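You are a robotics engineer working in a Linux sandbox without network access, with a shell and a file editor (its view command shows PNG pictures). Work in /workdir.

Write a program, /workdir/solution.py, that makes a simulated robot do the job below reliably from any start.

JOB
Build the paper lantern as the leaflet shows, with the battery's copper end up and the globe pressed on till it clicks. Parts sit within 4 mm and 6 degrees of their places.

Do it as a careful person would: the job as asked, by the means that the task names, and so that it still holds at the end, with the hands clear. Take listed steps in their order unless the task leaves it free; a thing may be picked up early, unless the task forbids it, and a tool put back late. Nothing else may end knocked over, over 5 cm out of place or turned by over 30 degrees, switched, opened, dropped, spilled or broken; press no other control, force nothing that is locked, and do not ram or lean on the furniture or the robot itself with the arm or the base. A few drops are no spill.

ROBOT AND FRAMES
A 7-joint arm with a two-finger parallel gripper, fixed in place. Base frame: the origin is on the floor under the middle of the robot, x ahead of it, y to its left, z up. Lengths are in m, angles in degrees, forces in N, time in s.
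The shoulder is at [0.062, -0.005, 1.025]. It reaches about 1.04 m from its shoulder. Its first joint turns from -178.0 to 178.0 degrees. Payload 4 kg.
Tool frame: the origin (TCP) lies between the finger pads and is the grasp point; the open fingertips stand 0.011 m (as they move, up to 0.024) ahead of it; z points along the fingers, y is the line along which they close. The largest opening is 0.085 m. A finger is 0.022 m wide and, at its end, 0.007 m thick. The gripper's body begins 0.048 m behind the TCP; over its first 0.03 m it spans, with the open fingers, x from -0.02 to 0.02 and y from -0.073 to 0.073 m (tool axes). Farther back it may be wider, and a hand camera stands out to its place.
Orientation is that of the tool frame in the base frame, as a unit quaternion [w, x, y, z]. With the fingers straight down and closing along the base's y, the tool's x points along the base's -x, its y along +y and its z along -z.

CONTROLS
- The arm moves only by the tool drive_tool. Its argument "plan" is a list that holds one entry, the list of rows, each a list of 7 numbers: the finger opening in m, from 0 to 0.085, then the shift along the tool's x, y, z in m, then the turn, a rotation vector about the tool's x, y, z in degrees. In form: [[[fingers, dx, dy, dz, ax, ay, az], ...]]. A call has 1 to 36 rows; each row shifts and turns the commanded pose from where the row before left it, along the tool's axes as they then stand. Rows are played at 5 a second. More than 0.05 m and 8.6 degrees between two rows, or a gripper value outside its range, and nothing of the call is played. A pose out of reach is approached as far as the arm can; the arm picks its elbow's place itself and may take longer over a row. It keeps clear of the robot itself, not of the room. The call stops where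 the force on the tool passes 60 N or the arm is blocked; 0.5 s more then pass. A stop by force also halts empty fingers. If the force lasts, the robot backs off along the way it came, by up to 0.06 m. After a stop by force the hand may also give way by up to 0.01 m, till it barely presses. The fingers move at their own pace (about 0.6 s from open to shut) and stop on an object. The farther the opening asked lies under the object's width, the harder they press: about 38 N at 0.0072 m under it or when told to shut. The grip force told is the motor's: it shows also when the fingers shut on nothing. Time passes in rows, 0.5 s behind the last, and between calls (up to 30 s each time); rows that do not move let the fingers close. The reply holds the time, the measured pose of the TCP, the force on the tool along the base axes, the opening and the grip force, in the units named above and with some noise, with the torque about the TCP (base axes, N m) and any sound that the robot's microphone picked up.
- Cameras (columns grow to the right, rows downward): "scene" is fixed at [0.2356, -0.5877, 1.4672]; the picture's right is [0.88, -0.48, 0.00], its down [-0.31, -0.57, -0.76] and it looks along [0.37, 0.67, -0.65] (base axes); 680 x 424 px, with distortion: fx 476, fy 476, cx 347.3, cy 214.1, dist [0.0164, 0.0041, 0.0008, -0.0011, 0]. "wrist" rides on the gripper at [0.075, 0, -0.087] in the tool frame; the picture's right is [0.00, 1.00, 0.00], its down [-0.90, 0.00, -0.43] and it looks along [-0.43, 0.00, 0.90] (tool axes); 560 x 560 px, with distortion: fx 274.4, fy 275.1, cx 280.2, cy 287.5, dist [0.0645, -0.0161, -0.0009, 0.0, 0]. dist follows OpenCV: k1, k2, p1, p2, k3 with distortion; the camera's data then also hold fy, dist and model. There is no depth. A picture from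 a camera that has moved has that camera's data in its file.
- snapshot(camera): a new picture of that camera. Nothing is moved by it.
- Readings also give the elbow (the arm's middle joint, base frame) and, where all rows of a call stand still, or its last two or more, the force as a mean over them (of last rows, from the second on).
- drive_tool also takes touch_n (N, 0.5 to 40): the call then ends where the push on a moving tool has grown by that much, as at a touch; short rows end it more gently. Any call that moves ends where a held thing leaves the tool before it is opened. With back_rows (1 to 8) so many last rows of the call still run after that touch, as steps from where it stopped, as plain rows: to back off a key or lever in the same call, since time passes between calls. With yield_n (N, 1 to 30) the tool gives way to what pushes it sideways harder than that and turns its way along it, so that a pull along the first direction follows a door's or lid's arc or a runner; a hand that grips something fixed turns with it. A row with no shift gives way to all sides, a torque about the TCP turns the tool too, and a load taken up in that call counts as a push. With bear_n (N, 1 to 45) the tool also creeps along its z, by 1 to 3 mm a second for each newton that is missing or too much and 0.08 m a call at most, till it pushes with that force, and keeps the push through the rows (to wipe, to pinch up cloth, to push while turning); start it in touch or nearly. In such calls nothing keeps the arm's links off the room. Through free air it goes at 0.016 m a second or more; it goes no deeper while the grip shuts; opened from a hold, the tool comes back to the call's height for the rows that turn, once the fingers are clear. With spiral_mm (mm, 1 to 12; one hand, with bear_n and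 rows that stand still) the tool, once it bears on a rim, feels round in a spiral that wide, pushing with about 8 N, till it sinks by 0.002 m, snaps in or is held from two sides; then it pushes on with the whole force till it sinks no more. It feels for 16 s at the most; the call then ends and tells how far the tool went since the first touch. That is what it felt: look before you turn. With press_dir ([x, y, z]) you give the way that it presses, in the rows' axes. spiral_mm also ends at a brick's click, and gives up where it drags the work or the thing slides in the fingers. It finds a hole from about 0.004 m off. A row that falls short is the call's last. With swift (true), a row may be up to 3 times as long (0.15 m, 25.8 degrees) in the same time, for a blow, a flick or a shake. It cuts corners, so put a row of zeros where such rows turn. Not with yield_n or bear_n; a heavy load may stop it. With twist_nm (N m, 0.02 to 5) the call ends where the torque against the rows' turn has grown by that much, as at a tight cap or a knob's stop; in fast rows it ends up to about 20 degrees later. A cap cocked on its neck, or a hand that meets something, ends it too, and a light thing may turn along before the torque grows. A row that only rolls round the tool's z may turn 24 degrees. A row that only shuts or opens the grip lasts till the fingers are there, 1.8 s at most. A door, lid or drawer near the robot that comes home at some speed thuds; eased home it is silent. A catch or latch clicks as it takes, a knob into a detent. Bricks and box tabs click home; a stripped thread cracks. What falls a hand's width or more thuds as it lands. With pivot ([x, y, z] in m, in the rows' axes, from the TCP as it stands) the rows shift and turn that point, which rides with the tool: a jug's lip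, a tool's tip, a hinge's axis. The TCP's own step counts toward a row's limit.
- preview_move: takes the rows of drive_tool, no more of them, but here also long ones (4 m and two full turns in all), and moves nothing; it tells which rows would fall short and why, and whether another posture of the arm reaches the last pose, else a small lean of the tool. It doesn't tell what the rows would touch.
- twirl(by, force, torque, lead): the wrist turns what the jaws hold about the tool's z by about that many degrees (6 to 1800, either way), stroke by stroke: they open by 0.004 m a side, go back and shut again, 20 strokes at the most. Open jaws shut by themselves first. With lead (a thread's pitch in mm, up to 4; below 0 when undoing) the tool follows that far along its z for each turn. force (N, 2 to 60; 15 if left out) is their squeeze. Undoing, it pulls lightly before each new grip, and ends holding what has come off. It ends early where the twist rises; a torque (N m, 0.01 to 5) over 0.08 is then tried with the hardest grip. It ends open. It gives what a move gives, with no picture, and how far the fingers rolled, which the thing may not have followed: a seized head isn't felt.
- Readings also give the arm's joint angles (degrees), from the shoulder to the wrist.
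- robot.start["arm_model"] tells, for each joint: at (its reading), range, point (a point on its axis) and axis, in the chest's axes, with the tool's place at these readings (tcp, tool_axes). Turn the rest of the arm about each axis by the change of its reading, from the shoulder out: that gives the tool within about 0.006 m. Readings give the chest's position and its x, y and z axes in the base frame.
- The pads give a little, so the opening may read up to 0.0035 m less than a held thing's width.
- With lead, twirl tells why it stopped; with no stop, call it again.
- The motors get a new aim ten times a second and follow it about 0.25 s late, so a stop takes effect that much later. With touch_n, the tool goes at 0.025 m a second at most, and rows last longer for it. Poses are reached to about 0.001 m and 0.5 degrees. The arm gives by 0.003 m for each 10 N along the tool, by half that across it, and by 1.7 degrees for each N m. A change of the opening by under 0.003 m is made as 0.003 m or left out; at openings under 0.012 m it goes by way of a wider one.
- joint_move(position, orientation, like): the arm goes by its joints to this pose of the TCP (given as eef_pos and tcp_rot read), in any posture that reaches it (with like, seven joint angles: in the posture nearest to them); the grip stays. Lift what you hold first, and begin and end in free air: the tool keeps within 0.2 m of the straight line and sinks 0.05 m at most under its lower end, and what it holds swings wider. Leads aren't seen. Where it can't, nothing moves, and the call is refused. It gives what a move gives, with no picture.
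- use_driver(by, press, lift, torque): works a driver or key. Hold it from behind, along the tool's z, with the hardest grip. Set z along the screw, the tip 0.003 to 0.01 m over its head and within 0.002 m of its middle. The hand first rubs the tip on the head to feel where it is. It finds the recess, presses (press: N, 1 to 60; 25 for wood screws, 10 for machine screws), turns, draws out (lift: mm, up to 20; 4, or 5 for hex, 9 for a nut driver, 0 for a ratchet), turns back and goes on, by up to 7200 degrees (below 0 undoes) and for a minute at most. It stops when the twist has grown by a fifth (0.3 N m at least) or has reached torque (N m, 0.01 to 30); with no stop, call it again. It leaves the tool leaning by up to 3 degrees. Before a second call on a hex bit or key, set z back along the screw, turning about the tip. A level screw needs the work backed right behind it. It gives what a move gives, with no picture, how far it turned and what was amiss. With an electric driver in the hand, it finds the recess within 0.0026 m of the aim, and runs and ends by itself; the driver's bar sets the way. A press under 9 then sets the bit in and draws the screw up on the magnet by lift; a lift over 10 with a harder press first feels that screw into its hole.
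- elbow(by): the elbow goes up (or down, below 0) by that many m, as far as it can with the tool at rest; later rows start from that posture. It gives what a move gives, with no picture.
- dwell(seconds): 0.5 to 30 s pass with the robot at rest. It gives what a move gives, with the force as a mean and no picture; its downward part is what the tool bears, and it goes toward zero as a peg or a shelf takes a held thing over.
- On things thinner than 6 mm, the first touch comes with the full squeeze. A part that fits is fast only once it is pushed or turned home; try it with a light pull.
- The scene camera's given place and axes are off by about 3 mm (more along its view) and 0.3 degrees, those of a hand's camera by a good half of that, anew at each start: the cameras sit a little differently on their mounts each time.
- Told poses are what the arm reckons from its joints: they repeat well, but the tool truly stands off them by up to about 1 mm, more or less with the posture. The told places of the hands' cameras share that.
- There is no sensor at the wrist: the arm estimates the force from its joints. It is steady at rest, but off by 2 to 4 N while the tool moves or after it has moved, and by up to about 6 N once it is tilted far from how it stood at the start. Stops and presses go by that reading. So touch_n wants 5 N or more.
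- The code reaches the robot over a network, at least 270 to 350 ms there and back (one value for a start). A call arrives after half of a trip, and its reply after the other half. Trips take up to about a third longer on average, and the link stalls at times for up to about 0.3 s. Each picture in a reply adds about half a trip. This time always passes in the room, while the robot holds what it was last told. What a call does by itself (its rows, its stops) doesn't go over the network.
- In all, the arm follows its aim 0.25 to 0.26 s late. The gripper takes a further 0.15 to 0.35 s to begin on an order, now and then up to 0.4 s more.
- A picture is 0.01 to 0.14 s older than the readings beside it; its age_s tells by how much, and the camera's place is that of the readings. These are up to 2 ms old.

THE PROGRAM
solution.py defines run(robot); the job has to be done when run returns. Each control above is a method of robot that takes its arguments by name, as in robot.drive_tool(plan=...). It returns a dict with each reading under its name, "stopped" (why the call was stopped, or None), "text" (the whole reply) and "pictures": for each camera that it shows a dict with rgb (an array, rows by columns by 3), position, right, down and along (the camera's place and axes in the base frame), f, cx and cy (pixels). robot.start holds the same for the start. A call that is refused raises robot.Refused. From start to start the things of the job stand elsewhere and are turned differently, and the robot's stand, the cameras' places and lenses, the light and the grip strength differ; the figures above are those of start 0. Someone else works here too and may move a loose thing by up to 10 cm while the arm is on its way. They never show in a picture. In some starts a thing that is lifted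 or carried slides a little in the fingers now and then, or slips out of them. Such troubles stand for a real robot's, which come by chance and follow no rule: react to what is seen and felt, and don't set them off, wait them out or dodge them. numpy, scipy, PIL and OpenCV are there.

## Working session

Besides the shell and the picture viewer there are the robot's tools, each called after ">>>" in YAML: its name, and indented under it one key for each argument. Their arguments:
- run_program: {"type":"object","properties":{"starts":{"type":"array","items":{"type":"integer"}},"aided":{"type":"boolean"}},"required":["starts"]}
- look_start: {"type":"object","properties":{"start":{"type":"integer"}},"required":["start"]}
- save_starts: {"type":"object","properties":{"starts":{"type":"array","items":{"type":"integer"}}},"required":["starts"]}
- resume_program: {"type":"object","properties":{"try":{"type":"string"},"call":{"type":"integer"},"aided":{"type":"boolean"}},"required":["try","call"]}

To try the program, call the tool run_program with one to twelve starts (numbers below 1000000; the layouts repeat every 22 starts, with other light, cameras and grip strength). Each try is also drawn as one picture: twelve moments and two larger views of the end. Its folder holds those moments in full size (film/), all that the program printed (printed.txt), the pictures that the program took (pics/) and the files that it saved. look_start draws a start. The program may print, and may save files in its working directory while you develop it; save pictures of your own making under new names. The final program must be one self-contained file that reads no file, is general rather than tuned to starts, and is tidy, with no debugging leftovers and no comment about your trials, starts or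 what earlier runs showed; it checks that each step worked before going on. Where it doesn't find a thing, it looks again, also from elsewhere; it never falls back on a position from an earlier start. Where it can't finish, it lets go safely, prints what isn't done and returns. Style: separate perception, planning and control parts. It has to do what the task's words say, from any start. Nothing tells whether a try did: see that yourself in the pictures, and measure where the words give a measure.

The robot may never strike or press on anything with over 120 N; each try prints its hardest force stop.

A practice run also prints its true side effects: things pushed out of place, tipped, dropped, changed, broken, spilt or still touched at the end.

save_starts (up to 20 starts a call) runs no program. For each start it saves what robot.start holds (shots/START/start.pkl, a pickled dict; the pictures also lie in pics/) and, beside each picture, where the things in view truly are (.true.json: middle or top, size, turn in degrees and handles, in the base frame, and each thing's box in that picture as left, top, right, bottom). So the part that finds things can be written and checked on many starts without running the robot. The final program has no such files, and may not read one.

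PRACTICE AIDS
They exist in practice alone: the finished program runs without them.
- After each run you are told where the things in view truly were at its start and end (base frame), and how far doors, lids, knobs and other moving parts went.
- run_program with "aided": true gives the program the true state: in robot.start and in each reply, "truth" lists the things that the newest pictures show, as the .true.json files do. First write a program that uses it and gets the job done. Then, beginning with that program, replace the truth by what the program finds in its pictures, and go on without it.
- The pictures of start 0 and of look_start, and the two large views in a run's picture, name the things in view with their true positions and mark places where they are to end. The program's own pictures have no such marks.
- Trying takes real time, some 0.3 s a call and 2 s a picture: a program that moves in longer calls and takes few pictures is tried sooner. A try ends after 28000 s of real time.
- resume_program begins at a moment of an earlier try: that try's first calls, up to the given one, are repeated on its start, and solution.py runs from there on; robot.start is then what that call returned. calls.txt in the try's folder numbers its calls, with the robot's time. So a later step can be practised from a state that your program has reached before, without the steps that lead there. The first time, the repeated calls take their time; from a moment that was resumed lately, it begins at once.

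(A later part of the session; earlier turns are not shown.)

```bash
cd /workdir && sed -n 1,380p src/c_vision.py
```

```text
# ======================================================================================
# Perception
# ======================================================================================

SURE = 0.36                             # the least score of a thing that is really there
ROUGH_TABLE = 0.74                      # the table's height, till it has been measured


def ramp(values, zero, one):
    return np.clip((values - zero) / (one - zero), 0, 1)


class Camera:
    """Where the wrist camera sits on the tool: as the robot tells it, and as calibrated."""

    def __init__(self, picture, tool):
        self.told = inverse(tool) @ self.told_pose(picture)
        self.drift = np.zeros(3)
        self.error = np.eye(4)

    @staticmethod
    def told_pose(picture):
        matrix = pose(picture["position"])
        matrix[:3, :3] = Rotation.from_matrix(np.c_[picture["right"], picture["down"], picture["along"]]).as_matrix()
        return matrix

    @property
    def mount(self):
        return self.told @ self.error

    def tie_to_tool(self, views):
        """Splits the told offset from the tool into the part that turns with it and the part that does not."""
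        rows = np.vstack([np.c_[view.reading[:3, :3], np.eye(3)] for view in views] + [0.05 * np.eye(6)[3:]])
        offsets = np.concatenate([view.told[:3, 3] - view.reading[:3, 3] for view in views] + [np.zeros(3)])
        self.told[:3, 3], self.drift = np.split(np.linalg.lstsq(rows, offsets, rcond=None)[0], 2)
        turns = Rotation.from_matrix([view.reading[:3, :3].T @ view.told[:3, :3] for view in views])
        self.told[:3, :3] = turns.mean().as_matrix()


class View:
    """One picture of the wrist camera, with what is needed to compare models with it."""

    def __init__(self, picture, camera, reading, opening):
        self.camera, self.reading, self.told = camera, reading, Camera.told_pose(picture)
        self.fingers = hand_shape(opening)
        self.focal = np.array([picture["f"], picture.get("fy", picture["f"])])
        self.centre = np.array([picture["cx"], picture["cy"]])
        self.lens = np.array(picture.get("dist", np.zeros(5)))
        self.image = picture["rgb"].astype(np.float32)
        self.light = cv2.GaussianBlur(255 * (self.image / 255) ** 1.8, (0, 0), 0.6)
        self.size = np.array(self.image.shape[1::-1])
        self.cache = {}
        self.locate()

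    def locate(self):
        """Works out where the camera and the tool were, by the camera's present calibration."""
        self.tool = pose(-self.camera.drift) @ self.told @ inverse(self.camera.told)
        self.pose = self.tool @ self.camera.mount
        self.eye = self.pose[:3, 3]

    def cover(self, held):
        """Takes note of a held thing, which hides what is behind it."""
        self.fingers = self.fingers.holding([held])

    def project(self, points):
        """Pixels of these points; those behind the camera fall far outside the picture."""
        local = ((points - self.eye).reshape(-1, 3) @ self.pose[:3, :3]).astype(np.float32).reshape(points.shape)
        flat = np.clip(local[..., :2] / np.maximum(local[..., 2:], 1e-4), -1.3, 1.3)
        x, y = flat[..., 0], flat[..., 1]
        k1, k2, p1, p2, k3 = self.lens
        r2 = x * x + y * y
        radial = 1 + r2 * (k1 + r2 * (k2 + r2 * k3))
        bent = np.stack([x * radial + 2 * p1 * x * y + p2 * (r2 + 2 * x * x),
                         y * radial + 2 * p2 * x * y + p1 * (r2 + 2 * y * y)], -1)
        return np.where(local[..., 2:] > 0.01, bent * self.focal + self.centre, -1000)

    def rays(self, pixels):
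        """Directions, in the base frame, of these pixels."""
        flat = cv2.undistortPoints(((pixels - self.centre) / self.focal)[:, None], np.eye(3), self.lens)[:, 0]
        return np.c_[flat, np.ones(len(flat))] @ self.pose[:3, :3].T

    def sample(self, layer, pixels):
        """A layer's values at these pixels, 0 outside the picture."""
        pixels = np.clip(np.rint(pixels).astype(int), 0, self.size - 1)
        return layer[pixels[..., 1], pixels[..., 0]]

    def remembered(self, key, make):
        if key not in self.cache:
            self.cache[key] = make()
        return self.cache[key]

    @property
    def open_sight(self):
        """1 where the picture looks past the hand, 0 on the hand and on the border."""
        def make():
            columns, rows = np.arange(2, self.size[0], 4), np.arange(2, self.size[1], 4)
            far = self.eye + self.rays(grid(columns, rows)[:, :2])
            covered = Thing(self.fingers, self.tool).hides(self.eye, far).reshape(len(columns), -1).T
            layer = cv2.resize(1 - covered.astype(np.float32), tuple(self.size), interpolation=cv2.INTER_NEAREST)
            return cv2.erode(layer, np.ones((7, 7)), borderValue=0)
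        return self.remembered("open sight", make)

    def colour(self, name):
        """How well each pixel fits a colour (0 to 1), taking the bare table for neutral."""
        def make():
            logs = np.log(cv2.GaussianBlur(self.image, (0, 0), 1.1) + 12)
            red, green, blue = np.moveaxis(logs, 2, 0)
            shades = np.dstack([logs.mean(2), red - blue, red + blue - 2 * green])
            seen = shades[::4, ::4][self.open_sight[::4, ::4] > 0]
            seen = seen[seen[:, 1] < np.percentile(seen[:, 1], 60)]
            light, warmth, pink = np.moveaxis(shades - np.median(seen[seen[:, 0] > np.median(seen[:, 0])], 0), 2, 0)
            neutral = ramp(np.abs(warmth - 0.05), 0.35, 0.2)
            fits = {"pale": ramp(light, -0.85, -0.5) * neutral * ramp(pink, 0.12, 0.06),
                    "white": ramp(light, -0.45, -0.15) * neutral,
                    "dark": np.maximum(ramp(light, -0.5, -0.85), ramp(pink, 0.06, 0.12)) * ramp(warmth, 0.9, 0.65),
                    "black": ramp(light, -0.8, -1.2),
                    "warm": ramp(warmth, 0.15, 0.4) * ramp(light, -1.6, -1.1),
                    "brass": ramp(warmth, 0.35, 0.65) * ramp(pink, -0.15, -0.35),
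                    "wood": np.maximum(ramp(warmth, 0.25, 0.5), ramp(light, -1.0, -1.4)),
                    "blue": ramp(warmth, -0.15, -0.4),
                    "vivid": np.maximum(ramp(warmth, -0.5, -0.8), ramp(np.abs(pink), 0.6, 0.9))}
            return {colour: layer.astype(np.float16) for colour, layer in fits.items()}
        return self.remembered("colours", make)[name]

    def grain(self, blur):
        """The edges' strength and doubled direction, as a complex layer, smeared by blur pixels."""
        def make():
            soft = np.sqrt(cv2.GaussianBlur(self.image, (0, 0), 0.85) + 12)
            slope = cv2.Scharr(soft, -1, 1, 0) / 32 + 1j * cv2.Scharr(soft, -1, 0, 1) / 32
            field = (slope * slope).sum(2) / ((np.abs(slope) ** 2).sum(2) + 0.25 ** 2)
            return cv2.GaussianBlur(field.real, (0, 0), blur) + 1j * cv2.GaussianBlur(field.imag, (0, 0), blur)
        return self.remembered(("grain", blur), make)

    def seams(self, smear):
        """How clearly a thin dark line runs across each pixel (0 to 1), smeared by so many rows."""
        def make():
            light = np.log(cv2.GaussianBlur(self.image.mean(2), (5, 3), 1.2, sigmaY=0.5) + 12)
            depth = np.minimum(np.roll(light, 2, 0), np.roll(light, -2, 0)) - light
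            return cv2.dilate(ramp(depth, 0.01, 0.045), np.ones((1 + 2 * smear, 1)))
        return self.remembered(("seams", smear), make)

    def outline(self, thing, others=()):
        """The edge points of a thing that this view shows: places, pixels, normals in the picture, weights."""
        eye = self.eye
        points, pieces = thing.edges(eye)
        pixels = self.project(points)
        along = (self.project(points + pieces / 20) - pixels) * 20
        keep = ((pixels > 4) & (pixels < self.size - 5)).all(1)
        for other in (thing, Thing(self.fingers, self.tool), *others):
            if keep.any() and other.near_sight(eye, points[keep]):
                keep[keep] = ~other.hides(eye, points[keep])
        stretch = np.linalg.norm(along[keep], axis=1, keepdims=True) + 1e-9
        return points[keep], pixels[keep], along[keep][:, ::-1] * [-1, 1] / stretch, np.minimum(1, stretch[:, 0] / 2)

    def shows(self, thing):
        """Whether enough of a thing is in sight to judge it."""
        return self.outline(thing)[3].sum() > 20

    def nearest_edges(self, pixels, normals, reach):
        """How far along its normal the nearest clear edge lies from each pixel, and its contrast."""
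        offsets = np.arange(-reach - 1, reach + 1.01, 0.5)
        lines = pixels[:, None] + offsets[:, None] * normals[:, None]
        sideways = (normals[:, ::-1] * [-1, 1])[:, None]
        profile = sum(cv2.remap(self.light, (lines + side * sideways).astype(np.float32), None, cv2.INTER_CUBIC,
                                borderMode=cv2.BORDER_REPLICATE) for side in (-1, 0, 1)) / 3
        slope = np.linalg.norm(profile[:, 2:] - profile[:, :-2], axis=2)
        before, here, after, offsets = slope[:, :-2], slope[:, 1:-1], slope[:, 2:], offsets[2:-2]
        peaks = here * ((here >= before) & (here > after))
        best = np.arange(len(pixels)), np.argmax(np.sqrt(peaks) * np.exp(-0.5 * (offsets / reach) ** 2), 1)
        bend = np.minimum(before - 2 * here + after, -1e-6)[best]
        contrast = peaks[best] / (1.8 * (profile.mean((1, 2)).clip(2) / 255) ** 0.45)
        return offsets[best[1]] + np.clip(0.25 * (before - after)[best] / bend, -0.5, 0.5), contrast

    def equations(self, thing, others, reach):
        """For each edge point: its place, its pixel error, the error's slope against a shift, and a weight."""
        points, pixels, normals, weights = self.outline(thing, others)
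        if not len(points):
            return points, np.zeros(0), points, weights
        errors, contrast = self.nearest_edges(pixels, normals, reach)
        moved = self.project(points[:, None] + np.eye(3) * 0.1 * MM) - pixels[:, None]
        return points, errors, (moved * normals[:, None]).sum(2) / (0.1 * MM), weights * ramp(contrast, 2.5, 10)


def twist_rows(points, slopes, frame):
    """Slopes of pixel errors against shifts along, and turns (per degree) about, a frame's axes."""
    axes = frame[:3, :3]
    return np.c_[slopes @ axes, np.radians(np.cross(points - frame[:3, 3], slopes) @ axes)]


def robust_step(rows, errors, weights, spread, so_far, reach):
    """The change that best removes the errors, ignoring outliers and keeping within the expected spread."""
    change, prior = np.zeros(len(spread)), np.diag(spread ** -2.0)
    for scale in (reach, reach / 2, reach / 4, reach / 4):
        weighted = rows.T * weights / (1 + ((errors - rows @ change) / scale) ** 2)
        change = np.linalg.solve(weighted @ rows + prior, weighted @ errors - prior @ so_far)
    return change


def refine(thing, views, spread, others=(), pivot=None, expected=None):
    """The thing, moved so that its edges fit the views.

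    spread tells how far it may be from the expected pose: along (mm) and about (degrees) the axes
    of pivot, a frame given in the thing's own.
    """
    pivot = np.eye(4) if pivot is None else pivot
    home = inverse((thing.pose if expected is None else expected) @ pivot)
    spread = np.array(spread) * [MM, MM, MM, 1, 1, 1]
    for reach in (2.5, 2, 2, 1.5, 1.5):
        points, errors, slopes, weights = map(np.concatenate, zip(*(v.equations(thing, others, reach) for v in views)))
        weights = weights * 0.1 / (0.25 + (slopes ** 2).sum(1) * (0.3 * MM) ** 2)     # the model has errors, too
        frame = thing.pose @ pivot
        change = robust_step(twist_rows(points, slopes, frame), errors, weights, spread, twist_of(home @ frame), reach)
        thing = thing.at(frame @ pose(change[:3], change[3:]) @ inverse(pivot))
    return thing


def calibrate(camera, thing, views):
    """Finds the camera's mounting error from views of one level thing; returns the thing, refitted."""
    camera.tie_to_tool(views)
    camera.error = np.eye(4)
    spread = np.array([0.02, 0.02, 0.01, 0.01, 0.01, 5, 0.003, 0.003, 0.005, 0.4, 0.4, 0.4])
    home = inverse(thing.pose)
    for reach in (6, 5, 4, 3, 2, 2, 1.5, 1.5):
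        rows, errors, weights = [], [], []
        for view in views:
            view.locate()
            points, error, slopes, weight = view.equations(thing, (), reach)
            rows.append(np.c_[twist_rows(points, slopes, thing.pose), -twist_rows(points, slopes, view.pose)])
            errors.append(error)
            weights.append(weight)
        so_far = np.r_[twist_of(home @ thing.pose), twist_of(camera.error)]
        change = robust_step(*map(np.concatenate, (rows, errors, weights)), spread, so_far, reach)
        thing = thing.at(thing.pose @ pose(change[:3], change[3:6]))
        camera.error = camera.error @ pose(change[6:9], change[9:])
    for view in views:
        view.locate()
    return thing


def edge_match(thing, views, others=(), shifts=np.zeros((1, 3)), step=0.0006):
    """How well the thing's edges lie on the views' edges (-1 to 1), for each shift of it."""
    total, count = np.zeros(len(shifts)), 8.0
    for view in views:
        points, _, normals, weights = view.outline(thing, others)
        skip = 1 + len(points) * len(shifts) // 15000
        points, normals, weights = points[::skip], normals[::skip], weights[::skip] * skip
        smear = 0.6 * step * view.focal[0] / length(thing.place - view.eye)
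        grain = view.sample(view.grain(0.5 if smear < 0.8 else 1.2 if smear < 1.8 else 2.4),
                            view.project(points + shifts[:, None]))
        total += (grain * (normals @ [1, -1j]) ** 2).real @ weights
        count += weights.sum()
    return total / count


def colour_share(name, points, views):
    """For each point, the mean fit to a colour in the views that show it, and the number of these views."""
    agree, seen = 0.0, 0.0
    for view in views:
        pixels = view.project(points)
        sight = view.sample(view.open_sight, pixels)
        agree, seen = agree + sight * view.sample(view.colour(name), pixels), seen + sight
    return agree / np.maximum(seen, 1), seen


def colour_match(thing, views, shifts=np.zeros((1, 3))):
    """How well the thing's coloured spots agree with the views (0 to 1), for each shift of it."""
    product, (first_name, first_spots) = np.ones(len(shifts)), thing.stance.spots[0]
    probes = carry(thing.pose, first_spots[[0, len(first_spots) // 2]])
    hopeful = colour_share(first_name, probes + shifts[:, None], views)[0].max(1) > 0.1
    for name, spots in thing.stance.spots:
        share, seen = colour_share(name, carry(thing.pose, spots) + shifts[hopeful, None], views)
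        product[hopeful] *= 0.05 + 0.95 * (share * seen).sum(1) / (seen.sum(1) + 0.2 * len(spots))
        hopeful &= product >= 0.1 * product[hopeful].max(initial=0)
    return hopeful * product ** (1 / len(thing.stance.spots))


def best_fit(fits):
    """The best of these (thing, score) pairs."""
    return max(fits, key=lambda fit: fit[1])


def best_nearby(thing, views, others, turns, shifts, step, doubts=0.0):
    """The best match among these changes of the thing's pose (in its own frame), each with all the shifts.

    doubts, by turn and shift, are taken off the scores.
    """
    scores = np.array([edge_match(thing.at(thing.pose @ turn), views, others, shifts, step) for turn in turns]) - doubts
    turn, shift = np.unravel_index(scores.argmax(), scores.shape)
    return thing.at(pose(shifts[shift]) @ thing.pose @ turns[turn])


def nudged(thing, views, others, reluctance):
    """The thing, shifted sideways by a millimetre or so to where it matches best, at this cost per metre."""
    shifts = grid(steps(0.0015, 0.0005), steps(0.0015, 0.0005))
    return best_nearby(thing, views, others, [np.eye(4)], shifts, 0.0006, reluctance * np.linalg.norm(shifts, axis=1))


def upright_pivot(thing):
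    """The frame, in the thing's own, that has its middle for origin and the base frame's axes."""
    return inverse(thing.pose) @ pose(thing.middle)


def resting_spread(thing, shift, turn):
    """How far a resting thing may be off along and about its upright pivot's axes."""
    if thing.shape in (POST, BAR) and not thing.is_upright:     # it may rest on anything
        return shift, shift, 2, 2, 2, turn
    return shift, shift, 0.3, 0.01, 0.01, turn


def settle(thing, views, others=(), reach=0.008, swing=8.0):
    """The best fit of a thing that rests on the table within reach and swing of this pose, and its score."""
    if thing.shape.folds == 0 and abs(thing.pose[2, 2]) > 0.99:
        swing = 0
    clearest = sorted(views, key=lambda view: -view.outline(thing, others)[3].sum())[:5]
    while reach > 0.003:
        pivot, step = upright_pivot(thing), np.clip(reach / 6, 0.0015, 0.005)
        angle = np.degrees(step / thing.shape.radius)
        turns = [pivot @ spin(turn) @ inverse(pivot) for turn in steps(swing, angle)]
        thing = best_nearby(thing, clearest, others, turns, grid(steps(reach, step), steps(reach, step)), step)
        reach, swing = 1.5 * step, min(swing, angle)
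    thing = refine(thing, views, resting_spread(thing, 3, 3), others, upright_pivot(thing))
    return thing, edge_match(thing, views, others)[0]


def fit_resting(thing, views, others):
    """The fit of a thing on the table, and its score. It has stayed put unless a place nearby fits clearly better."""
    start = nudged(thing, views, others, 30)
    stayed = refine(start, views, resting_spread(thing, 0.7, 1), others, upright_pivot(thing), thing.pose)
    score = edge_match(stayed, views, others)[0]
    moved, moved_score = settle(thing, views, others) if score < 0.6 else (stayed, score)
    return (moved, moved_score) if moved_score > score + 0.1 else (stayed, score)


class Area:
    """The convex hull of some points, seen from above."""

    def __init__(self, points):
        self.sides = ConvexHull(points[:, :2]).equations

    def margin(self, points):
        """How far each point lies inside."""
        return -(points[:, :2] @ self.sides[:, :2].T + self.sides[:, 2]).max(1)


class Table(Area):
    """The table's top: its height, and its rough outline as the hull of the large pale areas at that height."""

    def __init__(self, views, height):
        self.height = height
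        xs, ys = 0.65 + steps(0.45, 0.005), steps(0.75, 0.005)
        cells = grid(xs, ys, [height])
        pale = (colour_share("pale", cells, views)[0] > 0.7).astype(np.uint8).reshape(len(xs), len(ys))
        _, labels, sizes, _ = cv2.connectedComponentsWithStats(cv2.morphologyEx(pale, cv2.MORPH_OPEN, np.ones((3, 3))))
        large = (pale > 0) & (labels > 0) & (sizes[labels, cv2.CC_STAT_AREA] > 250)
        if not large.any():
            raise Trouble("the table is not to be seen")
        super().__init__(cells[large.ravel()])

    def places(self, step):
        """Points on a grid over the table."""
        places = grid(0.62 + steps(0.4, step), steps(0.65, step), [self.height])
        return places[self.margin(places) > -0.05]

    def relief(self, things):
        """A function that tells, for given points, how high the low things (base, stands, frame, lid) stand there."""
        xs, ys = 0.62 + steps(0.5, 0.003), steps(0.75, 0.003)
        cells, heights = grid(xs, ys, [self.height]), np.zeros(len(xs) * len(ys))
        for thing, height in itertools.product(things, (0.012, 0.020, 0.027)):
            near = np.flatnonzero(np.linalg.norm((cells - thing.middle)[:, :2], axis=1) < 1.5 * thing.shape.radius)
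            under = near[thing.distance(cells[near] + UP * (height - 0.003)) < 0.003]
            heights[under] = np.maximum(heights[under], height)

        def height_at(points):
            index = np.rint((points[..., :2] - cells[0, :2]) / 0.003).astype(int)
            return heights[index[..., 0] * len(ys) + index[..., 1]]
        return height_at


def search(shape, views, table, others=(), count=6):
    """The best place of a shape that rests on the table in any of its attitudes, and its score."""
```

```bash
cd /workdir && sed -n 380,710p src/c_vision.py
```

```text
    """The best place of a shape that rests on the table in any of its attitudes, and its score."""
    step = np.clip(shape.radius / 5, 0.005, 0.010)
    reach = 0.035 if shape in (POST_RACK, PANEL_RACK) else 1.5 * step
    places, best = table.places(step), (None, 0.0)
    for other in others:
        places = places[other.distance(places + UP * 0.013) > 0.008]
    for attitude in [attitude for stance in shape.stances if stance.spots for attitude in stance.attitudes]:
        turns = [spin(angle) @ attitude for angle in shape.headings(attitude, 1.5 * step)]
        scores = np.array([colour_match(Thing(shape, turn), views, places) for turn in turns])
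        if len(turns) == 1:     # a round thing shows little colour from above, but its outline is quickly tried
            hopeful = np.flatnonzero(scores[0] >= 0.5 * scores.max())
            for some in np.array_split(hopeful, 1 + len(hopeful) // 150):
                first = Thing(shape, pose(places[some[0]]) @ turns[0])
                scores[0, some] += edge_match(first, views, (), places[some] - places[some[0]], step).clip(0)
        for _ in range(count):
            turn, index = np.unravel_index(scores.argmax(), scores.shape)
            swing = 180 / max(shape.folds, 2) if attitude[2, 2] > 0.99 else 20
            thing, score = settle(Thing(shape, pose(places[index]) @ turns[turn]), views, others, reach, swing)
            if 0.25 < score < 0.6:
                thing, score = best_fit([(thing, score), settle(thing, views, others, reach, swing)])
            core = thing.middle - UP * [[0], [0.5]] * (thing.middle[2] - table.height)
            if all(other.distance(core).min() > 0 for other in others):
                best = best_fit([best, (thing, score * colour_match(thing, views)[0] ** 0.5)])
            scores[:, np.linalg.norm(places - places[index], axis=1) < reach + step] = 0
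            if best[1] > 0.53:
                return best
    return best


def bars_at(places, way, relief):
    """The ends of posts that lie along a way at these places: on the table, on low things, or from one to the other."""
    spans = np.linspace(0.005, POST.radius, 6)
    behind, ahead = (relief(places[:, None] + side * spans[:, None] * way) for side in (-1, 1))
    slopes = ((ahead[:, None] - behind[:, :, None]) / (spans[:, None] + spans)).reshape(len(places), -1)
    heights = np.repeat(behind, len(spans), 1) + slopes * np.repeat(spans, len(spans))
    best = np.arange(len(places)), heights.argmax(1)
    axes = way + slopes[best][:, None] * UP
    axes /= np.linalg.norm(axes, axis=1, keepdims=True)
    middles = places + (heights[best][:, None] + 0.009) * UP
    return np.stack([middles - POST.radius * axes, middles + POST.radius * axes], 1)


def bar_match(ends, views):
    """How well both long sides of lying posts, given by their ends, lie on the views' edges."""
    total, seen = 0.0, 0.5
    lines = np.linspace(ends[:, 0], ends[:, 1], 9, axis=1)
    for view in views:
        across = np.cross(ends[:, 1] - ends[:, 0], ends[:, 0] - view.eye)
        across /= np.linalg.norm(across, axis=1, keepdims=True)
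        across *= 0.009 * (np.abs(across[:, 2:]) + np.hypot(across[:, :1], across[:, 1:2]))
        pixels = view.project(np.stack([lines - across[:, None], lines + across[:, None]]))
        normals = np.exp(-2j * np.angle((pixels[..., -1, :] - pixels[..., 0, :]) @ [1j, -1]))
        sight = view.sample(view.open_sight, pixels)
        total += ((sight * view.sample(view.grain(1.2), pixels)).mean(2) * normals).real.min(0)
        seen += sight.mean((0, 2))
    return total / seen


def search_lying_post(views, table, others, count=12):
    """The best place of a post that has fallen over, and its score."""
    places, relief = table.places(0.004), table.relief(others)
    places = places[table.margin(places) > 0]
    places = places[colour_share("warm", places + UP * (relief(places)[:, None] + 0.009), views)[0] > 0.15]
    ends = np.vstack([bars_at(places, spin(angle)[:3, 0], relief) for angle in range(0, 180, 4)])
    ends = ends[colour_share("warm", 0.8 * ends + 0.2 * ends[:, ::-1], views)[0].min(1) > 0.15]
    scores = np.concatenate([bar_match(some, views) for some in np.array_split(ends, 1 + len(ends) // 20000)])
    best = None, 0.0
    for _ in range(min(count, len(ends))):
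        foot, top = ends[scores.argmax()]
        lean = np.degrees(np.arccos((top - foot)[2] / length(top - foot)))
        lying = pose(foot, (0, 0, bearing(top - foot))) @ pose(turn=(0, lean, 0))
        thing, score = settle(Thing(BAR, lying), views, others, 0.016, 4)
        if min(other.distance(carry(thing.pose, np.linspace(0, POST.top, 16))).min() for other in others) > 0.004:
            best = best_fit([best, (Thing(POST, thing.pose), score)])
        scores[np.linalg.norm(ends - [foot, top], axis=2).max(1) < 0.025] = -1
    return best


def find_bottles(views, table):
    """Other people's things near the work, told by their vivid colours."""
    places = table.places(0.01)
    shares = [colour_share("vivid", places + UP * height, views) for height in (0.02, 0.05, 0.08)]
    vivid = np.min([share * (seen > 0) for share, seen in shares], 0)
    places, bottles = places[vivid > 0.55], []
    while len(places):
        near = np.linalg.norm(places[:, None] - places, axis=2) < 0.025
        index = near.sum(1).argmax()
        if near[index].sum() < 4:
            break
        bottles.append(Thing(BOTTLE, pose(places[near[index]].mean(0))))
        places = places[bottles[-1].distance(places) > 0.002]
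    return bottles


def fit_standing(part, views, others):
    """The best fit of a post or panel that stands in a slot, where a panel can lean, and its score."""
    pivot, shifts = seat_at(0, 0, 10), grid(steps(0.002, 0.0005), steps(0.002, 0.0005))
    leans = [pivot @ pose(turn=(lean, 0, 0)) @ inverse(pivot) for lean in steps(6.5 * (part.shape is PANEL), 0.3)]
    start = best_nearby(part, views, others, leans, shifts, 0.0006, 30 * np.linalg.norm(shifts, axis=1))
    fit = refine(start, views, (0.7, 0.7, 0.3, 0.5 if part.shape is PANEL else 0.1, 0.1, 1), others, pivot)
    return fit, edge_match(fit, views, others)[0]


def fit_perched(part, views, others):
    """The best fit of a part that may have caught on the rim of its seat (where it is given), and its score."""
    tilts = [(0, 0), (4, 0), (-4, 0), (0, 4), (0, -4)]
    turns = [pose(turn=(*tilt, 0)) @ spin(angle) for tilt in tilts for angle in steps(6, 2)]
    shifts = grid(steps(0.003, 0.0015), steps(0.003, 0.0015), np.arange(0.003, 0.013, 0.0015))
    fit = refine(best_nearby(part, views, others, turns, shifts, 0.0015), views, [1.5] * 6, others)
    return fit, edge_match(fit, views, others)[0]


def held_match(thing, view, shifts=np.zeros((1, 3)), step=0.0006):
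    """How well the edges and the seams of a held thing fit a view, for each shift of it."""
    pixels = view.project(carry(thing.pose, thing.shape.seams) + shifts[:, None])
    seams = view.sample(view.seams(round(step / 0.0006)), pixels)
    return edge_match(thing, [view], (), shifts, step) + 0.12 * seams.sum(1)


def fit_held(held, expected, view):
    """The best fit of a held thing (placed in the tool frame), its score, and whether it has slid between the pads.

    It may have shifted along the pads, most likely downward, and turned as far as its play allows.
    """
    tool, thing, play = view.tool, held.at(view.tool @ expected), np.array(held.shape.play)
    pivot = inverse(expected) @ pose((0, 0, 0.012))
    sinking = tool[:3, ::2] @ ((0, 0.02) - thing.pose[:3, 2] @ tool[:3, ::2])
    ways = np.array([np.cross(tool[:3, 1], sinking), tool[:3, 1], sinking / length(sinking)])
    turn, turn_reach = np.zeros(3), play
    offset, reach = np.array([0, 0, 0.006]), np.array([0.006, 0, 0.0072])
    for step in (0.0012, 0.0006):
        angle = np.degrees(step / held.shape.radius)
        angles = turn + grid(*(steps(most, angle) for most in turn_reach))
        offsets = offset + grid(*(steps(most, step) for most in reach))
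        turned = [thing.pose @ pivot @ pose(turn=(roll, swing, 0)) @ inverse(pivot) @ spin(twist)
                  for roll, swing, twist in angles]
        doubts = (np.minimum(25 * np.abs(offsets), [0.08, 0, 0.04]).sum(1)
                  + np.minimum(np.abs(angles) @ [0.01, 0.025, 0.005], 0.12)[:, None])
        scores = np.array([held_match(thing.at(each), view, offsets @ ways, step) for each in turned]) - doubts
        row, place = np.unravel_index(scores.argmax(), scores.shape)
        turn, turn_reach = angles[row], np.minimum(play, angle)
        offset, reach = offsets[place], step * np.array([1, 0.5, 1.5])
    fits = []
    for start, shift, share in ((thing.pose, 0.5, 0.06), (pose(offset @ ways) @ turned[row], 1.2, 0.15)):
        spread = (shift, 0.3, shift, *(0.3 + share * play[:2]), 0.5 + play[2] / 8)
        fits.append(refine(thing.at(start), [view], spread, (), pivot))
    stayed, slid = (held_match(fit, view)[0] for fit in fits)
    distance, angle = gap(thing.pose @ pivot, fits[1].pose @ pivot)
    better = bool(slid > stayed + 0.01 + 0.75 * doubts[row, place])
    has_slid = better and (distance > 0.0016 or angle > 1.6)
    return held.at(inverse(tool) @ fits[better].pose), max(stayed, slid), has_slid


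class Member(Thing):
    """A part in the lantern, placed in the base's frame: where it is (pose) and where it belongs (seat)."""

    def __init__(self, shape, seat):
        super().__init__(shape, seat)
        self.seat = seat


class Scene:
    """What is known to be where: the lantern as far as it is built, the loose parts and the things to keep off."""

    def __init__(self):
        self.table, self.lantern = None, Thing(BASE.holding([]), pose(UP * ROUGH_TABLE))
        self.loose, self.stands, self.bottles = [], [], []
        self.footprints = np.zeros((0, 3))      # where things have stood, so that there surely is table

    def begin(self, table, base):
        self.table, self.lantern.pose = table, base.pose

    def things(self, *without):
        return [thing for thing in (self.lantern, *self.loose, *self.stands, *self.bottles) if thing not in without]

    def open_seats(self, joint):
        """The seats of this kind of part, in the base's frame, that are still empty."""
        taken = [member.seat for member in self.built(joint.shape)]
        return [seat for seat in joint.seats if all(gap(seat, other)[0] > 0.01 for other in taken)]

    def waiting(self, shape):
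        return [part for part in self.loose if part.shape is shape]

    def built(self, shape):
        return [member for member in self.lantern.shape.members if member.shape is shape]

    def lacking(self, held=None):
        """The kinds of parts of which one is neither in the lantern, nor in the hand, nor known to lie anywhere."""
        return [joint.shape for joint in LEAFLET if len(joint.seats) > len(self.built(joint.shape))
                + len(self.waiting(joint.shape)) + (held is not None and held.shape is joint.shape)]

    def update(self, views):
        """Checks all things against views of the whole table, and forgets those that are not where they were."""
        self.bottles = find_bottles(views, self.table)
        if not self.confirm(self.lantern, views):
            found, score = search(self.lantern.shape, views, self.table)
            if score > SURE:
                self.lantern.pose = min(BASE.twins(found.pose), key=lambda twin: gap(twin, self.lantern.pose)[1])
        for things in (self.stands, self.loose):
            things[:] = [thing for thing in things
                         if self.confirm(thing, views) or not any(view.shows(thing) for view in views)]

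    def seek(self, views, held):
        """Searches the stands and the table for the parts that are lacking, the large ones first."""
        for shape in (FRAME, LID, PANEL, POST, HOLDER, GLOBE, BATTERY):
            if shape in RACKS and shape in self.lacking(held):
                self.seek_in_stand(shape, views)
            if shape in self.lacking(held) and shape is not PANEL:
                thing, score = search(shape, views, self.table, self.things())
                if score > SURE + 0.06 * (shape is POST):
                    self.loose.append(thing)
        self.footprints = np.vstack([self.footprints] + [thing.skin() for thing in self.things()])

    def seek_fallen(self, views, held):
        """Searches for a lacking part where only a fall can have put it: in the next seats, or lying about."""
        joint = next(joint for joint in LEAFLET if self.open_seats(joint))
        for seat in self.open_seats(joint):
            if joint.shape in self.lacking(held):
                self.seek_in_seat(Member(joint.shape, seat), views)
        if POST in self.lacking(held):
            post, score = search_lying_post(views, self.table, self.things())
            if score > SURE + 0.1 and self.confirm(post, views, any_way_round=True):
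                self.loose.append(post)

    def seek_in_seat(self, member, views):
        """Takes note of a part that is seen in this seat, or caught on its rim."""
        is_home, perched = self.judge(member, views)
        if is_home:
            self.lantern.shape.members.append(member)
        elif perched:
            self.loose.append(perched)

    def stand_for(self, shape):
        return next((stand for stand in self.stands if stand.shape is RACKS[shape][0]), None)

    def empty_slots(self, shape):
        """The poses in which a post or a panel would stand in the slots in which none is known."""
        stand = shape in RACKS and self.stand_for(shape)
        slots = [stand.pose @ seat_at(x, 0, 6) @ spin(RACKS[shape][2]) for x in SLOTS] if stand else []
        return [slot for slot in slots if all(gap(slot, part.pose)[0] > 0.015 for part in self.waiting(shape))]

    def seek_in_stand(self, shape, views):
        """Takes note of the posts or panels that are seen in their stand, which is first found if need be."""
        if not self.stand_for(shape):
            stand, rack, _ = RACKS[shape]
            models = (rack, stand) if self.built(shape) else (rack,)
            found, score = best_fit(search(model, views, self.table, self.things()) for model in models)
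            if score > SURE:
                self.stands.append(Thing(stand, found.pose))
        parts = [Thing(shape, slot) for slot in self.empty_slots(shape)]
        self.loose += parts
        self.loose = [part for part in self.loose if part not in parts or self.confirm(part, views, True)]

    def confirm(self, part, views, any_way_round=False):
        """Refits a thing near where it was, a post any way round if asked. False if it is not there."""
        turns = [np.eye(4)]
        if any_way_round and part.shape is POST:
            is_in_stand = part.is_upright and part.place[2] > self.table.height + 0.003
            end_for_end = [] if is_in_stand else [pose(2 * POST.middle, (180, 0, 0))]
            turns = [flip @ spin(angle) for flip in turns + end_for_end for angle in QUARTERS]
        fitter = fit_standing if part.shape in RACKS and part.is_upright else fit_resting
        fits = [fitter(part.at(part.pose @ turn), views, self.things(part)) for turn in turns]
        # A post's plain foot fits its notched top fairly well, so it is upside down only if that fits clearly better.
        fit, score = max(fits, key=lambda entry: entry[1] - 0.15 * (lean_of(entry[0].pose) > 150))
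        if score > SURE:
            part.pose = fit.pose
        return score > SURE

    def beside(self, member):
        """All the things but this part of the lantern."""
        rest = BASE.holding(other for other in self.lantern.shape.members if other is not member)
        return [Thing(rest, self.lantern.pose), *self.things(self.lantern)]

    def confirm_member(self, member, views):
        """Refits a part in the lantern. Returns its score, 0 if it is not in its place."""
        base, others = self.lantern.pose, self.beside(member)
        start = nudged(member.at(base @ member.pose), views, others, 50)
        fit = refine(start, views, (0.5, 0.5, 0.3, 0.3, 0.3, 1), others, expected=base @ member.seat)
        distance, angle = gap(base @ member.seat, fit.pose)
        score = edge_match(fit, views, others)[0]
        if score < SURE or distance > 0.003 or angle > 4:
            return 0.0
        member.pose = inverse(base) @ fit.pose
        return score

    def shows_member(self, member, views):
        """Whether a part's edges are seen in the lantern, and those that it should hide are not."""
        def weight(thing, hiding):
            return 8 + sum(view.outline(thing, hiding)[3].sum() for view in views)

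        part, (rest, *others) = member.at(self.lantern.pose @ member.pose), self.beside(member)
        with_it, without = ((edge_match(rest, views, hiding)[0] - SURE) * weight(rest, hiding)
                            for hiding in ([part, *others], others))
        own = edge_match(part, views, [rest, *others])[0]
        return own + (with_it - without) / weight(part, [rest, *others]) > 0.45

    def judge(self, member, views):
        """Whether a part is home in its seat, and the part as it lies if it is caught on the rim."""
        home = member.at(self.lantern.pose @ member.seat)
        sights = [view.eye - carry(home.pose, home.shape.top) for view in views]
        views = [view for view, sight in zip(views, sights) if length(sight[:2]) > 0.8 * sight @ sight]
        if not views:                           # from straight above, no height shows
            return False, None
        score = self.confirm_member(member, views)
        if member.shape in (FRAME, LID):        # the others go in so deep that it is felt
            fit, other_score = fit_perched(home, views, self.beside(member))
            if other_score > max(score + 0.06, SURE + 0.1) and fit.middle[2] > home.middle[2] + 0.002:
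                return False, fit
        return score > 0 and self.shows_member(member, views), None

    def guides(self, joint, seat):
        """The parts in the lantern that guide another one into this seat."""
        return [member for member in self.built(joint.guide) if length((member.seat - seat)[:2, 3]) < 0.09]

    def mouth(self, joint, seat):
        """The seat in the base frame, shifted and turned as far as the tops of its guides are off their places."""
        guides = self.guides(joint, seat)
        if not guides:
            return self.lantern.pose @ seat
        rim = circle(joint.guide.halves[:, 0].max(), 2 * joint.guide.middle[2])
        due, true = (np.vstack([carry(at, rim) for at in poses]) @ [1, 1j, 0]
                     for poses in ([guide.seat for guide in guides], [guide.pose for guide in guides]))
        turn = np.angle(np.vdot(due - due.mean(), true - true.mean()))
        shift = true.mean() - due.mean() * np.exp(1j * turn)
        return self.lantern.pose @ pose((shift.real, shift.imag, 0), (0, 0, np.degrees(turn))) @ seat
```

```bash
cd /workdir && cat src/d_plan.py src/e_control.py
```

```text
# ======================================================================================
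# Planning
# ======================================================================================

MOST_NOD = 108                          # how far the hand is bent against the forearm at the most


class Reach:
    """The arm as two links and a ball wrist, with the elbow up."""

    def __init__(self, start):
        model, chest = start["arm_model"], np.array(start["chest position"])
        shoulder, elbow, wrist = (np.array(model["point"][index]) for index in (1, 3, 5))
        self.shoulder = chest + [*model["point"][0][:2], shoulder[2]]
        self.upper, self.fore, self.hand = length(elbow - shoulder), length(wrist - elbow), length(model["tcp"] - wrist)

    def wrist(self, tool):
        return tool[:3, 3] - self.hand * tool[:3, 2] - self.shoulder

    def slack(self, tool):
        """By how much the arm could stretch farther."""
        return self.upper + self.fore - length(self.wrist(tool))

    def forearm(self, tool):
        """The forearm's frame (z along it), and the angles of the joints that lead up to it."""
        wrist = self.wrist(tool)
        cosine = (wrist @ wrist - self.upper ** 2 - self.fore ** 2) / (2 * self.upper * self.fore)
        bend = np.arccos(np.clip(cosine, -1, 1))
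        dip = np.arctan2(np.hypot(*wrist[:2]), wrist[2]) - np.arctan2(self.fore * np.sin(bend),
                                                                     self.upper + self.fore * np.cos(bend))
        frame = spin(bearing(wrist)) @ pose(turn=(0, np.degrees(dip + bend), 0))
        return frame[:3, :3], [bearing(wrist), np.degrees(dip), 0, np.degrees(bend)]

    def joints(self, tool):
        """The seven joint angles for a pose of the tool."""
        frame, angles = self.forearm(tool)
        local = frame.T @ tool[:3, :3]
        twist, nod, roll = bearing(local[:, 2]), lean_of(local), bearing(local[2] * [-1, 1, 1])
        return np.array([*angles, -twist, nod, wrapped(180 - roll)])

    def strain(self, tool):
        """How awkward a pose is for the arm: 0 in comfort, infinite out of reach."""
        slack, wrist = self.slack(tool), self.wrist(tool)
        if slack < 0.012 or np.hypot(*wrist[:2]) < 0.2 or length(wrist) < 0.27:
            return np.inf
        twist, nod, roll = np.abs(self.joints(tool)[4:])
        if nod > MOST_NOD or nod < 15 or roll > 160 or twist > 120:
            return np.inf
        excesses = np.array([0.05 - slack, 0.28 - np.hypot(*wrist[:2]), roll - 110, 30 - nod, twist - 90])
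        return excesses.clip(0) @ [12, 4, 0.01, 0.03, 0.01]

    def within(self, tool, slack=0.015):
        """The pose, tilted outward, drawn toward the robot or pushed from it as far as the arm needs."""
        for _ in range(30):
            if self.joints(tool)[5] < MOST_NOD + 1:
                break
            axis = np.cross(tool[:3, 2], self.forearm(tool)[0][:, 2]) @ tool[:3, :3]
            tool = tool @ pose(turn=axis / length(axis))
        wrist = self.wrist(tool)
        radius = np.hypot(*wrist[:2])
        farthest = np.sqrt(max((self.upper + self.fore - slack) ** 2 - wrist[2] ** 2, 0.04))
        return pose(wrist * [1, 1, 0] * (np.clip(radius, 0.2, farthest) / radius - 1)) @ tool


class Grasp:
    """The tool's pose in a part's frame, the part's width there, and the fingers' opening on their way to it."""

    def __init__(self, hold, width, opening):
        self.hold, self.width, self.opening = hold, width, opening
        self.is_for_mounting = False        # whether the part can go into the lantern as it is held


@functools.lru_cache(None)
def hand_skin(opening):
    """Points all over the hand and the wrist, in the tool frame."""
    return np.vstack([hand_shape(opening).skin(), WRIST.skin()])


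class Planner:
    """Chooses grasps, places and ways that the arm can reach and that keep clear of things."""

    def __init__(self, reach, scene):
        self.reach, self.scene = reach, scene

    @staticmethod
    def clearance(points, things, limit=0.03):
        """The least distance between the points and the things, counted up to limit."""
        least = limit
        for thing in things:
            near = points[np.linalg.norm(points[:, :2] - thing.middle[:2], axis=1) < 1.5 * thing.shape.radius + limit]
            near = near[near[:, 2] < thing.place[2] + 0.2 + limit]
            least = thing.distance(near).min(initial=least) if len(near) else least
        return least

    def ceiling(self):
        """The height above which nothing is in the way."""
        return max(self.scene.lantern.place[2] + 0.156, self.scene.lantern.skin()[:, 2].max()) + 0.02

    def climb(self, tool, body, ceiling):
        """The poses from tool upward, as straight as the reach allows, till the body is over the ceiling."""
        rise = max(0.0, ceiling - carry(tool, body)[:, 2].min())
        return [self.reach.within(raised(tool, height)) for height in np.linspace(0, rise, 2 + int(rise / 0.02))[1:]]

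    def route(self, start, end, body):
        """The poses from start up and across, and those down to end. The wrist rolls within its range."""
        ceiling = self.ceiling()
        up, down = self.climb(start, body, ceiling), self.climb(end, body, ceiling)[::-1]
        first, last = up[-1], down[0]
        outwards = [bearing(self.reach.wrist(tool)) for tool in (first, last)]
        headings = [outward + wrapped(heading_of(tool) - outward) for outward, tool in zip(outwards, (first, last))]
        rest = [tool.copy() for tool in (first, last)]
        for tool, heading in zip(rest, headings):
            tool[:3, :3] = spin(-heading)[:3, :3] @ tool[:3, :3]
        distance, angle = gap(*rest)
        count, across = 1 + int(max(distance / 0.035, (angle + abs(headings[1] - headings[0])) / 7)), []
        for share in np.linspace(0, 1, count + 1)[1:-1]:
            tool = blend(*rest, share)
            tool[:3, :3] = spin(np.interp(share, (0, 1), headings))[:3, :3] @ tool[:3, :3]
            across.append(self.reach.within(raised(tool, max(0.0, ceiling - carry(tool, body)[:, 2].min()))))
        return up + across + down[:1], down[1:] + [end]

    def viewpoint(self, place, turn, height, aside):
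        """A pose in which the camera sees a place from about that height above the table, and that far aside."""
        heading = bearing(place - self.reach.shoulder) + turn
        tool = pointing((*place[:2], self.scene.table.height + height - 0.09), heading, 10 + 50 * aside)
        return self.reach.within(pose(tool[:3, 0] * [1, 1, 0] * (aside - 0.05)) @ tool, 0.04)

    def grasps(self, part):
        """All the grasps of a part that come from above and keep the fingertips off the table, as (cost, grasp)."""
        found, backs = [], (0.0, 0.003, 0.006) if part.is_upright else (0.0, 0.003, 0.006, 0.009, 0.013)
        for frame, width in part.stance.grips:
            if abs((part.pose @ frame)[2, 1]) > 0.2:
                continue
            tips = grid((-0.0115, 0.0115), (-width / 2 - 0.015, width / 2 + 0.015), [fingertip(width)])
            for tilt, back in itertools.product(range(-180, 180, 5), backs):
                hold = frame @ pose(turn=(0, tilt, 0)) @ pose((0, 0, 0.011 - fingertip(width) - back))
                tool = part.pose @ hold
                if tool[2, 2] < -0.3 and carry(tool, tips)[:, 2].min() > self.scene.table.height + 0.002:
                    cost = 60 * back + 15 * abs(frame[2, 3] - part.stance.grips[0][0][2, 3])
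                    found += [(cost, Grasp(hold, width, width + 0.014)), (cost + 2, Grasp(hold, width, width + 0.008))]
        return found

    def awkwardness(self, tool):
        """The cost of working in a pose, by the arm's strain and the tool's tilt."""
        tilt = 180 - lean_of(tool)
        return self.reach.strain(tool) + tilt / 40 + (tilt / 60) ** 2 if tilt < 67 else np.inf

    def crowding(self, tool, opening, load, others, ceiling):
        """The cost of coming near other things on the way down to a pose, infinite if there is no way."""
        hand = hand_skin(round(opening, 3))
        if carry(tool, hand)[:, 2].min() < self.scene.table.height + 0.002:
            return np.inf
        cost, lantern = 0.0, [thing for thing in others if thing is self.scene.lantern]
        others = [thing for thing in others if thing not in lantern]
        for step in [tool] + self.climb(tool, np.vstack([hand, load]), ceiling):
            aside = length(step[:2, 3] - tool[:2, 3]) + 0.002 * gap(step, tool)[1]
            room = self.clearance(carry(step, hand), others)
            if aside > 0.0005:
                room = min(room, self.clearance(carry(step, load), others + lantern) + 0.002)
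            if min(room, self.clearance(carry(step, hand), lantern)) < 0.001:
                return np.inf
            cost = max(cost, 70 * (0.015 - room) + 2000 * max(0.0, 0.003 - room) + 10 * aside)
        return cost

    def best_seat(self, part, grasp, seats, ceiling, budget=np.inf):
        """The cheapest of these (cost, pose) seats for a part held by this grasp, as (cost, pose)."""
        load, best = carry(inverse(grasp.hold), part.shape.skin()), (budget, None)
        options = [(cost + self.awkwardness(seat @ grasp.hold), seat) for cost, seat in seats]
        for cost, seat in sorted(options, key=lambda entry: entry[0])[:40]:
            if cost >= best[0]:
                break
            cost += self.crowding(seat @ grasp.hold, grasp.opening, load, self.scene.things(part), ceiling)
            best = (cost, seat) if cost < best[0] else best
        return best

    def transfer(self, part, seats):
        """The best grasp for bringing a part to one of these (cost, pose) seats, or None."""
        ceiling, best, best_cost = self.ceiling(), None, np.inf
        options = [(cost + self.awkwardness(part.pose @ grasp.hold), grasp) for cost, grasp in self.grasps(part)]
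        for cost, grasp in sorted(options, key=lambda entry: entry[0]):
            if cost >= best_cost:
                break
            if part.shape.distance(carry(grasp.hold, hand_skin(round(grasp.opening, 3)))).min() < 0.001:
                continue
            load = carry(inverse(grasp.hold), part.shape.skin())
            cost += self.crowding(part.pose @ grasp.hold, grasp.opening, load, self.scene.things(part), ceiling)
            if cost < best_cost:
                more, seat = self.best_seat(part, grasp, seats, ceiling, best_cost - cost)
                if seat is not None:
                    best, best_cost = grasp, cost + more
        return best

    def free_spots(self, part, room, keep_free=(), count=14):
        """Places on the table with this much room round them, as (cost, place), well apart from each other."""
        places = self.scene.table.places(0.01)
        spans = np.linalg.norm((places - self.reach.shoulder)[:, :2], axis=1)
        free = np.min([thing.distance(places + UP * 0.012) for thing in (*self.scene.things(part), *keep_free)], 0)
        costs = 20 * np.maximum(0, room + 0.04 - free) + 2 * np.abs(spans - 0.53) + 0.5 * np.abs(places[:, 1])
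        costs[(free < room) | (Area(self.scene.footprints).margin(places) < room / 2) | (spans > 0.68)] = np.inf
        spots = []
        while len(spots) < count and costs.min() < np.inf:
            spots.append((costs.min(), places[costs.argmin()]))
            costs[np.linalg.norm(places - spots[-1][1], axis=1) < 0.045] = np.inf
        return spots

    def standing_seats(self, part):
        """Ways to stand a part on the table, as (cost, pose), off the base's way to the building place."""
        lantern, room = self.scene.lantern, 1.2 * part.shape.halves[:, :2].max() + 0.018
        way = [lantern.at(step) for step in line(lantern.pose, self.building_place(part), 0.02, 10)]
        spots = self.free_spots(part, room, way)
        return [(cost, pose(place) @ spin(angle)) for cost, place in spots for angle in ALL_ROUND]

    def lying_seats(self, part):
        """Ways to lay a fallen part elsewhere, as (cost, pose), by how well it can then be taken and stood up."""
        table, others, firm = self.scene.table, self.scene.things(part), Area(self.scene.footprints)
        level = part.stance.attitudes[0] @ spin(180 - 90 * round(bearing(part.pose[2]) / 90))   # the same side up
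        grasps = self.grasps(part.at(raised(level, table.height)))
        halfway = [(cost, grasp) for cost, grasp in grasps if abs(lean_of(grasp.hold) - 130) < 1]
        halfway = [grasp for cost, grasp in halfway if cost < min(cost for cost, _ in halfway) + 0.001]
        spots = self.free_spots(part, min(part.shape.radius, 0.032) + 0.015, count=8)
        ceiling, seats = self.ceiling(), []
        for (cost, place), angle, grasp in itertools.product(spots, range(0, 360, 30), halfway):
            laid = part.at(pose(place) @ spin(angle) @ level)
            if self.clearance(laid.skin(), others) > 0.012 and firm.margin(laid.skin()).min() > -0.01:
                seats.append(self.best_seat(part, grasp, [(cost, laid.pose)], ceiling))
        return [(cost, seat) for cost, seat in seats if seat is not None]

    def building_place(self, *ignored):
        """Where to slide the lantern so that the arm reaches over all its seats."""
        lantern, others = self.scene.lantern, self.scene.things(self.scene.lantern, *ignored)
        outline = np.array([(x, y, 12) for x in steps(78, 6) for y in steps(78, 6) if max(abs(x), abs(y)) > 77]) * MM
        room_now, options = self.clearance(carry(lantern.pose, outline), others), []
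        for shift, turn in itertools.product(grid(steps(0.25, 0.01), steps(0.12, 0.01)), steps(24, 12)):
            span = length((lantern.place + shift - self.reach.shoulder)[:2])
            if 0.42 < span:
                options.append((30 * max(0.0, span - 0.565) + length(shift) + abs(turn) / 600, shift, turn))
        best, best_cost, firm = lantern.pose, np.inf, Area(self.scene.footprints)
        for cost, shift, turn in sorted(options, key=lambda entry: entry[0]):
            if cost >= best_cost:
                break
            target = pose(shift) @ lantern.pose @ spin(turn)
            points = carry(target, outline)
            cost += 12 * (0.03 - self.clearance(points, others))
            if cost < best_cost and firm.margin(points).min() > -0.03 and all(
                    self.clearance(carry(step, outline), others) > min(0.008, room_now - 0.001)
                    for step in line(lantern.pose, target, 0.01, 5)[::-1]):
                best, best_cost = target, cost
        return best


# ======================================================================================
# Control
# ======================================================================================

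class Arm:
    """Moves the tool and keeps track of the pose that it was last told to take (aim)."""

    def __init__(self, robot):
        self.robot = robot
        self._note(robot.start)
        self.aim, self.width = self.pose.copy(), min(0.085, self.opening)
        self.camera = Camera(robot.start["pictures"]["wrist"], self.pose)

    def _note(self, reply):
        """Keeps the readings of a reply."""
        w, x, y, z = reply["tcp_rot"]
        self.pose = pose(reply["eef_pos"], np.degrees(Rotation.from_quat([x, y, z, w]).as_rotvec()))
        self.opening, self.force = reply["opening"], np.array(reply["force"])
        self.joints, self.text, self.stopped = np.array(reply["joint angles"]), reply["text"], reply["stopped"]

    def _call(self, name, **arguments):
        """Calls one of the robot's moves."""
        try:
            self._note(getattr(self.robot, name)(**arguments))
        except self.robot.Refused as refusal:
            raise Trouble(f"the robot refused a move ({refusal})") from refusal

    def follow(self, path, rest=0, **options):
        """Plays these poses, one a row, and then rests for so many rows. False if it ended early."""
        path = [step for a, b in zip([self.aim, *path], path) for step in line(a, b, 0.045, 8)] + [path[-1]] * rest
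        for first in range(0, len(path), 36):
            part = [self.aim] + path[first:first + 36]
            rows = [[self.width, *map(float, twist_of(inverse(a) @ b))] for a, b in zip(part, part[1:])]
            self._call("drive_tool", plan=[rows], **options)
            if self.stopped or "out of reach" in self.text:
                passed = [blend(a, b, share) for a, b in zip(part, part[1:]) for share in np.linspace(0, 1, 9)]
                self.aim = min(passed, key=lambda other: np.dot(gap(other, self.pose), (1, 0.002)))
                return False
            self.aim = part[-1]
        return True

    def move(self, target, step=0.03, turn=6.0, rest=0, **options):
        """Goes straight to a pose, by at most step and turn a row."""
        return self.follow(line(self.aim, target, step, turn), rest, **options)

    def jump(self, target, like):
        """Goes to a pose by the joints, into the posture like."""
        x, y, z, w = map(float, Rotation.from_matrix(target[:3, :3]).as_quat())
        self._call("joint_move", position=target[:3, 3].tolist(), orientation=[w, x, y, z], like=like.tolist())
        self.aim = self.pose.copy() if self.stopped else target

    def feel_round(self):
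        """Bears down on a rim and feels round in a small spiral till the held thing sinks in."""
        rows = [[self.width] + [0.0] * 6] * 2
        self._call("drive_tool", plan=[rows], bear_n=8, spiral_mm=3, press_dir=(-self.aim[2, :3]).tolist())
        self.anchor()

    def grip(self, width):
        """Opens or shuts the fingers, and keeps them so."""
        self.width = float(width)
        self.follow([self.aim])

    def look(self):
        picture = self.robot.snapshot(camera="wrist")["pictures"]["wrist"]
        return View(picture, self.camera, self.pose, self.opening)

    def anchor(self):
        """Takes the pose that the free tool has come to rest in for its aim, since the two drift apart."""
        self.aim = self.pose.copy()

    @property
    def lag(self):
        """How far the tool stands above its aim, held up by what it bears on."""
        return self.pose[2, 3] - self.aim[2, 3]

    @property
    def swivel(self):
        """How far the elbow has drifted to one side."""
        return abs(self.joints[2])

    @property
    def clicked(self):
        return any(sound in self.text.partition("heard:")[2] for sound in ("snap", "click"))
```

```bash
cd /workdir && cat dev/t37.py; ls runs | tail -20; python3 dev/t37.py 030_start75 340 352 frame; sed -n 340,352p runs/030_start75/calls.txt | cut -c1-400
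```

```text
import pickle,sys,numpy as np
d=pickle.load(open(f'/workdir/runs/{sys.argv[1]}/log.pkl','rb'))
for i in range(int(sys.argv[2]),int(sys.argv[3])):
    n,kw,r=d['calls'][i]
    if n=='snapshot':
        tr=[(t['name'],t['centre'],t.get('tilt'),t.get('yaw')) for t in r.get('truth') or [] if len(sys.argv)>4 and sys.argv[4] in t['name']]
        print(i+1,'snap',tr)
    elif isinstance(r,str): print(i+1,n,r)
    else: print(i+1,n,len(kw.get('plan',[[]])[0]),{k:v for k,v in kw.items() if k in('touch_n',)},r['eef_pos'],r['opening'],r['grasp_force'],r['force'],r['moment'],(r['stopped'] or '')[:50])
026_start52
027_start52
028_start51
028_start63
028_start64
028_start65
028_start66
028_start67
029_start68
029_start69
029_start70
029_start71
029_start72
029_start73
030_start74
030_start75
030_start76
030_start77
030_start78
030_start79
341 drive_tool 2 {} [0.645, -0.1303, 0.8041] 0.0449 0.0 [1.6, -0.5, 0.2] [0.14, 0.32, 0.13] 
342 drive_tool 10 {'touch_n': 9} [0.6447, -0.1304, 0.7685] 0.0449 0.1 [0.9, -0.6, 0.6] [0.0, 0.23, 0.16] 
343 snap [('top frame', [0.646, -0.073, 0.75], 0, -93.0)]
344 drive_tool 3 {} [0.6442, -0.1306, 0.7685] 0.0449 0.1 [1.1, 0.6, 0.2] [-0.16, 0.18, 0.16] 
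345 drive_tool 1 {} [0.6442, -0.1306, 0.7687] 0.0308 27.7 [1.3, -1.6, -0.1] [0.08, 0.32, 0.01] 
346 drive_tool 7 {} [0.6443, -0.131, 0.7985] 0.0308 28.0 [0.0, -0.5, -1.3] [-0.02, 0.14, -0.07] 
347 snap [('top frame', [0.647, -0.072, 0.78], 0, -93.0)]
348 drive_tool 21 {} [0.485, 0.1018, 0.9629] 0.0325 28.1 [0.2, -3.6, 0.5] [0.02, 0.03, 0.05] 
349 snap [('top frame', [0.502, 0.155, 0.924], 15, -107.0)]
350 drive_tool 14 {} [0.43, 0.3296, 1.1215] 0.0325 27.8 [0.3, 0.4, -2.1] [-0.1, 0.15, 0.02] 
351 snap [('top frame', [0.418, 0.385, 1.084], 22, -73.0)]
352 drive_tool 10 {} [0.56, 0.2604, 1.0798] 0.0325 27.4 [0.8, -0.4, -1.2] [-0.14, 0.23, 0.1] 
340 780.2 s snapshot
341 781.7 s drive_tool
342 784.6 s drive_tool
343 785.0 s snapshot
344 786.7 s drive_tool
345 788.6 s drive_tool
346 790.9 s drive_tool
347 791.3 s snapshot
348 796.8 s drive_tool
349 797.2 s snapshot
350 801.5 s drive_tool
351 801.9 s snapshot
352 805.2 s drive_tool
```

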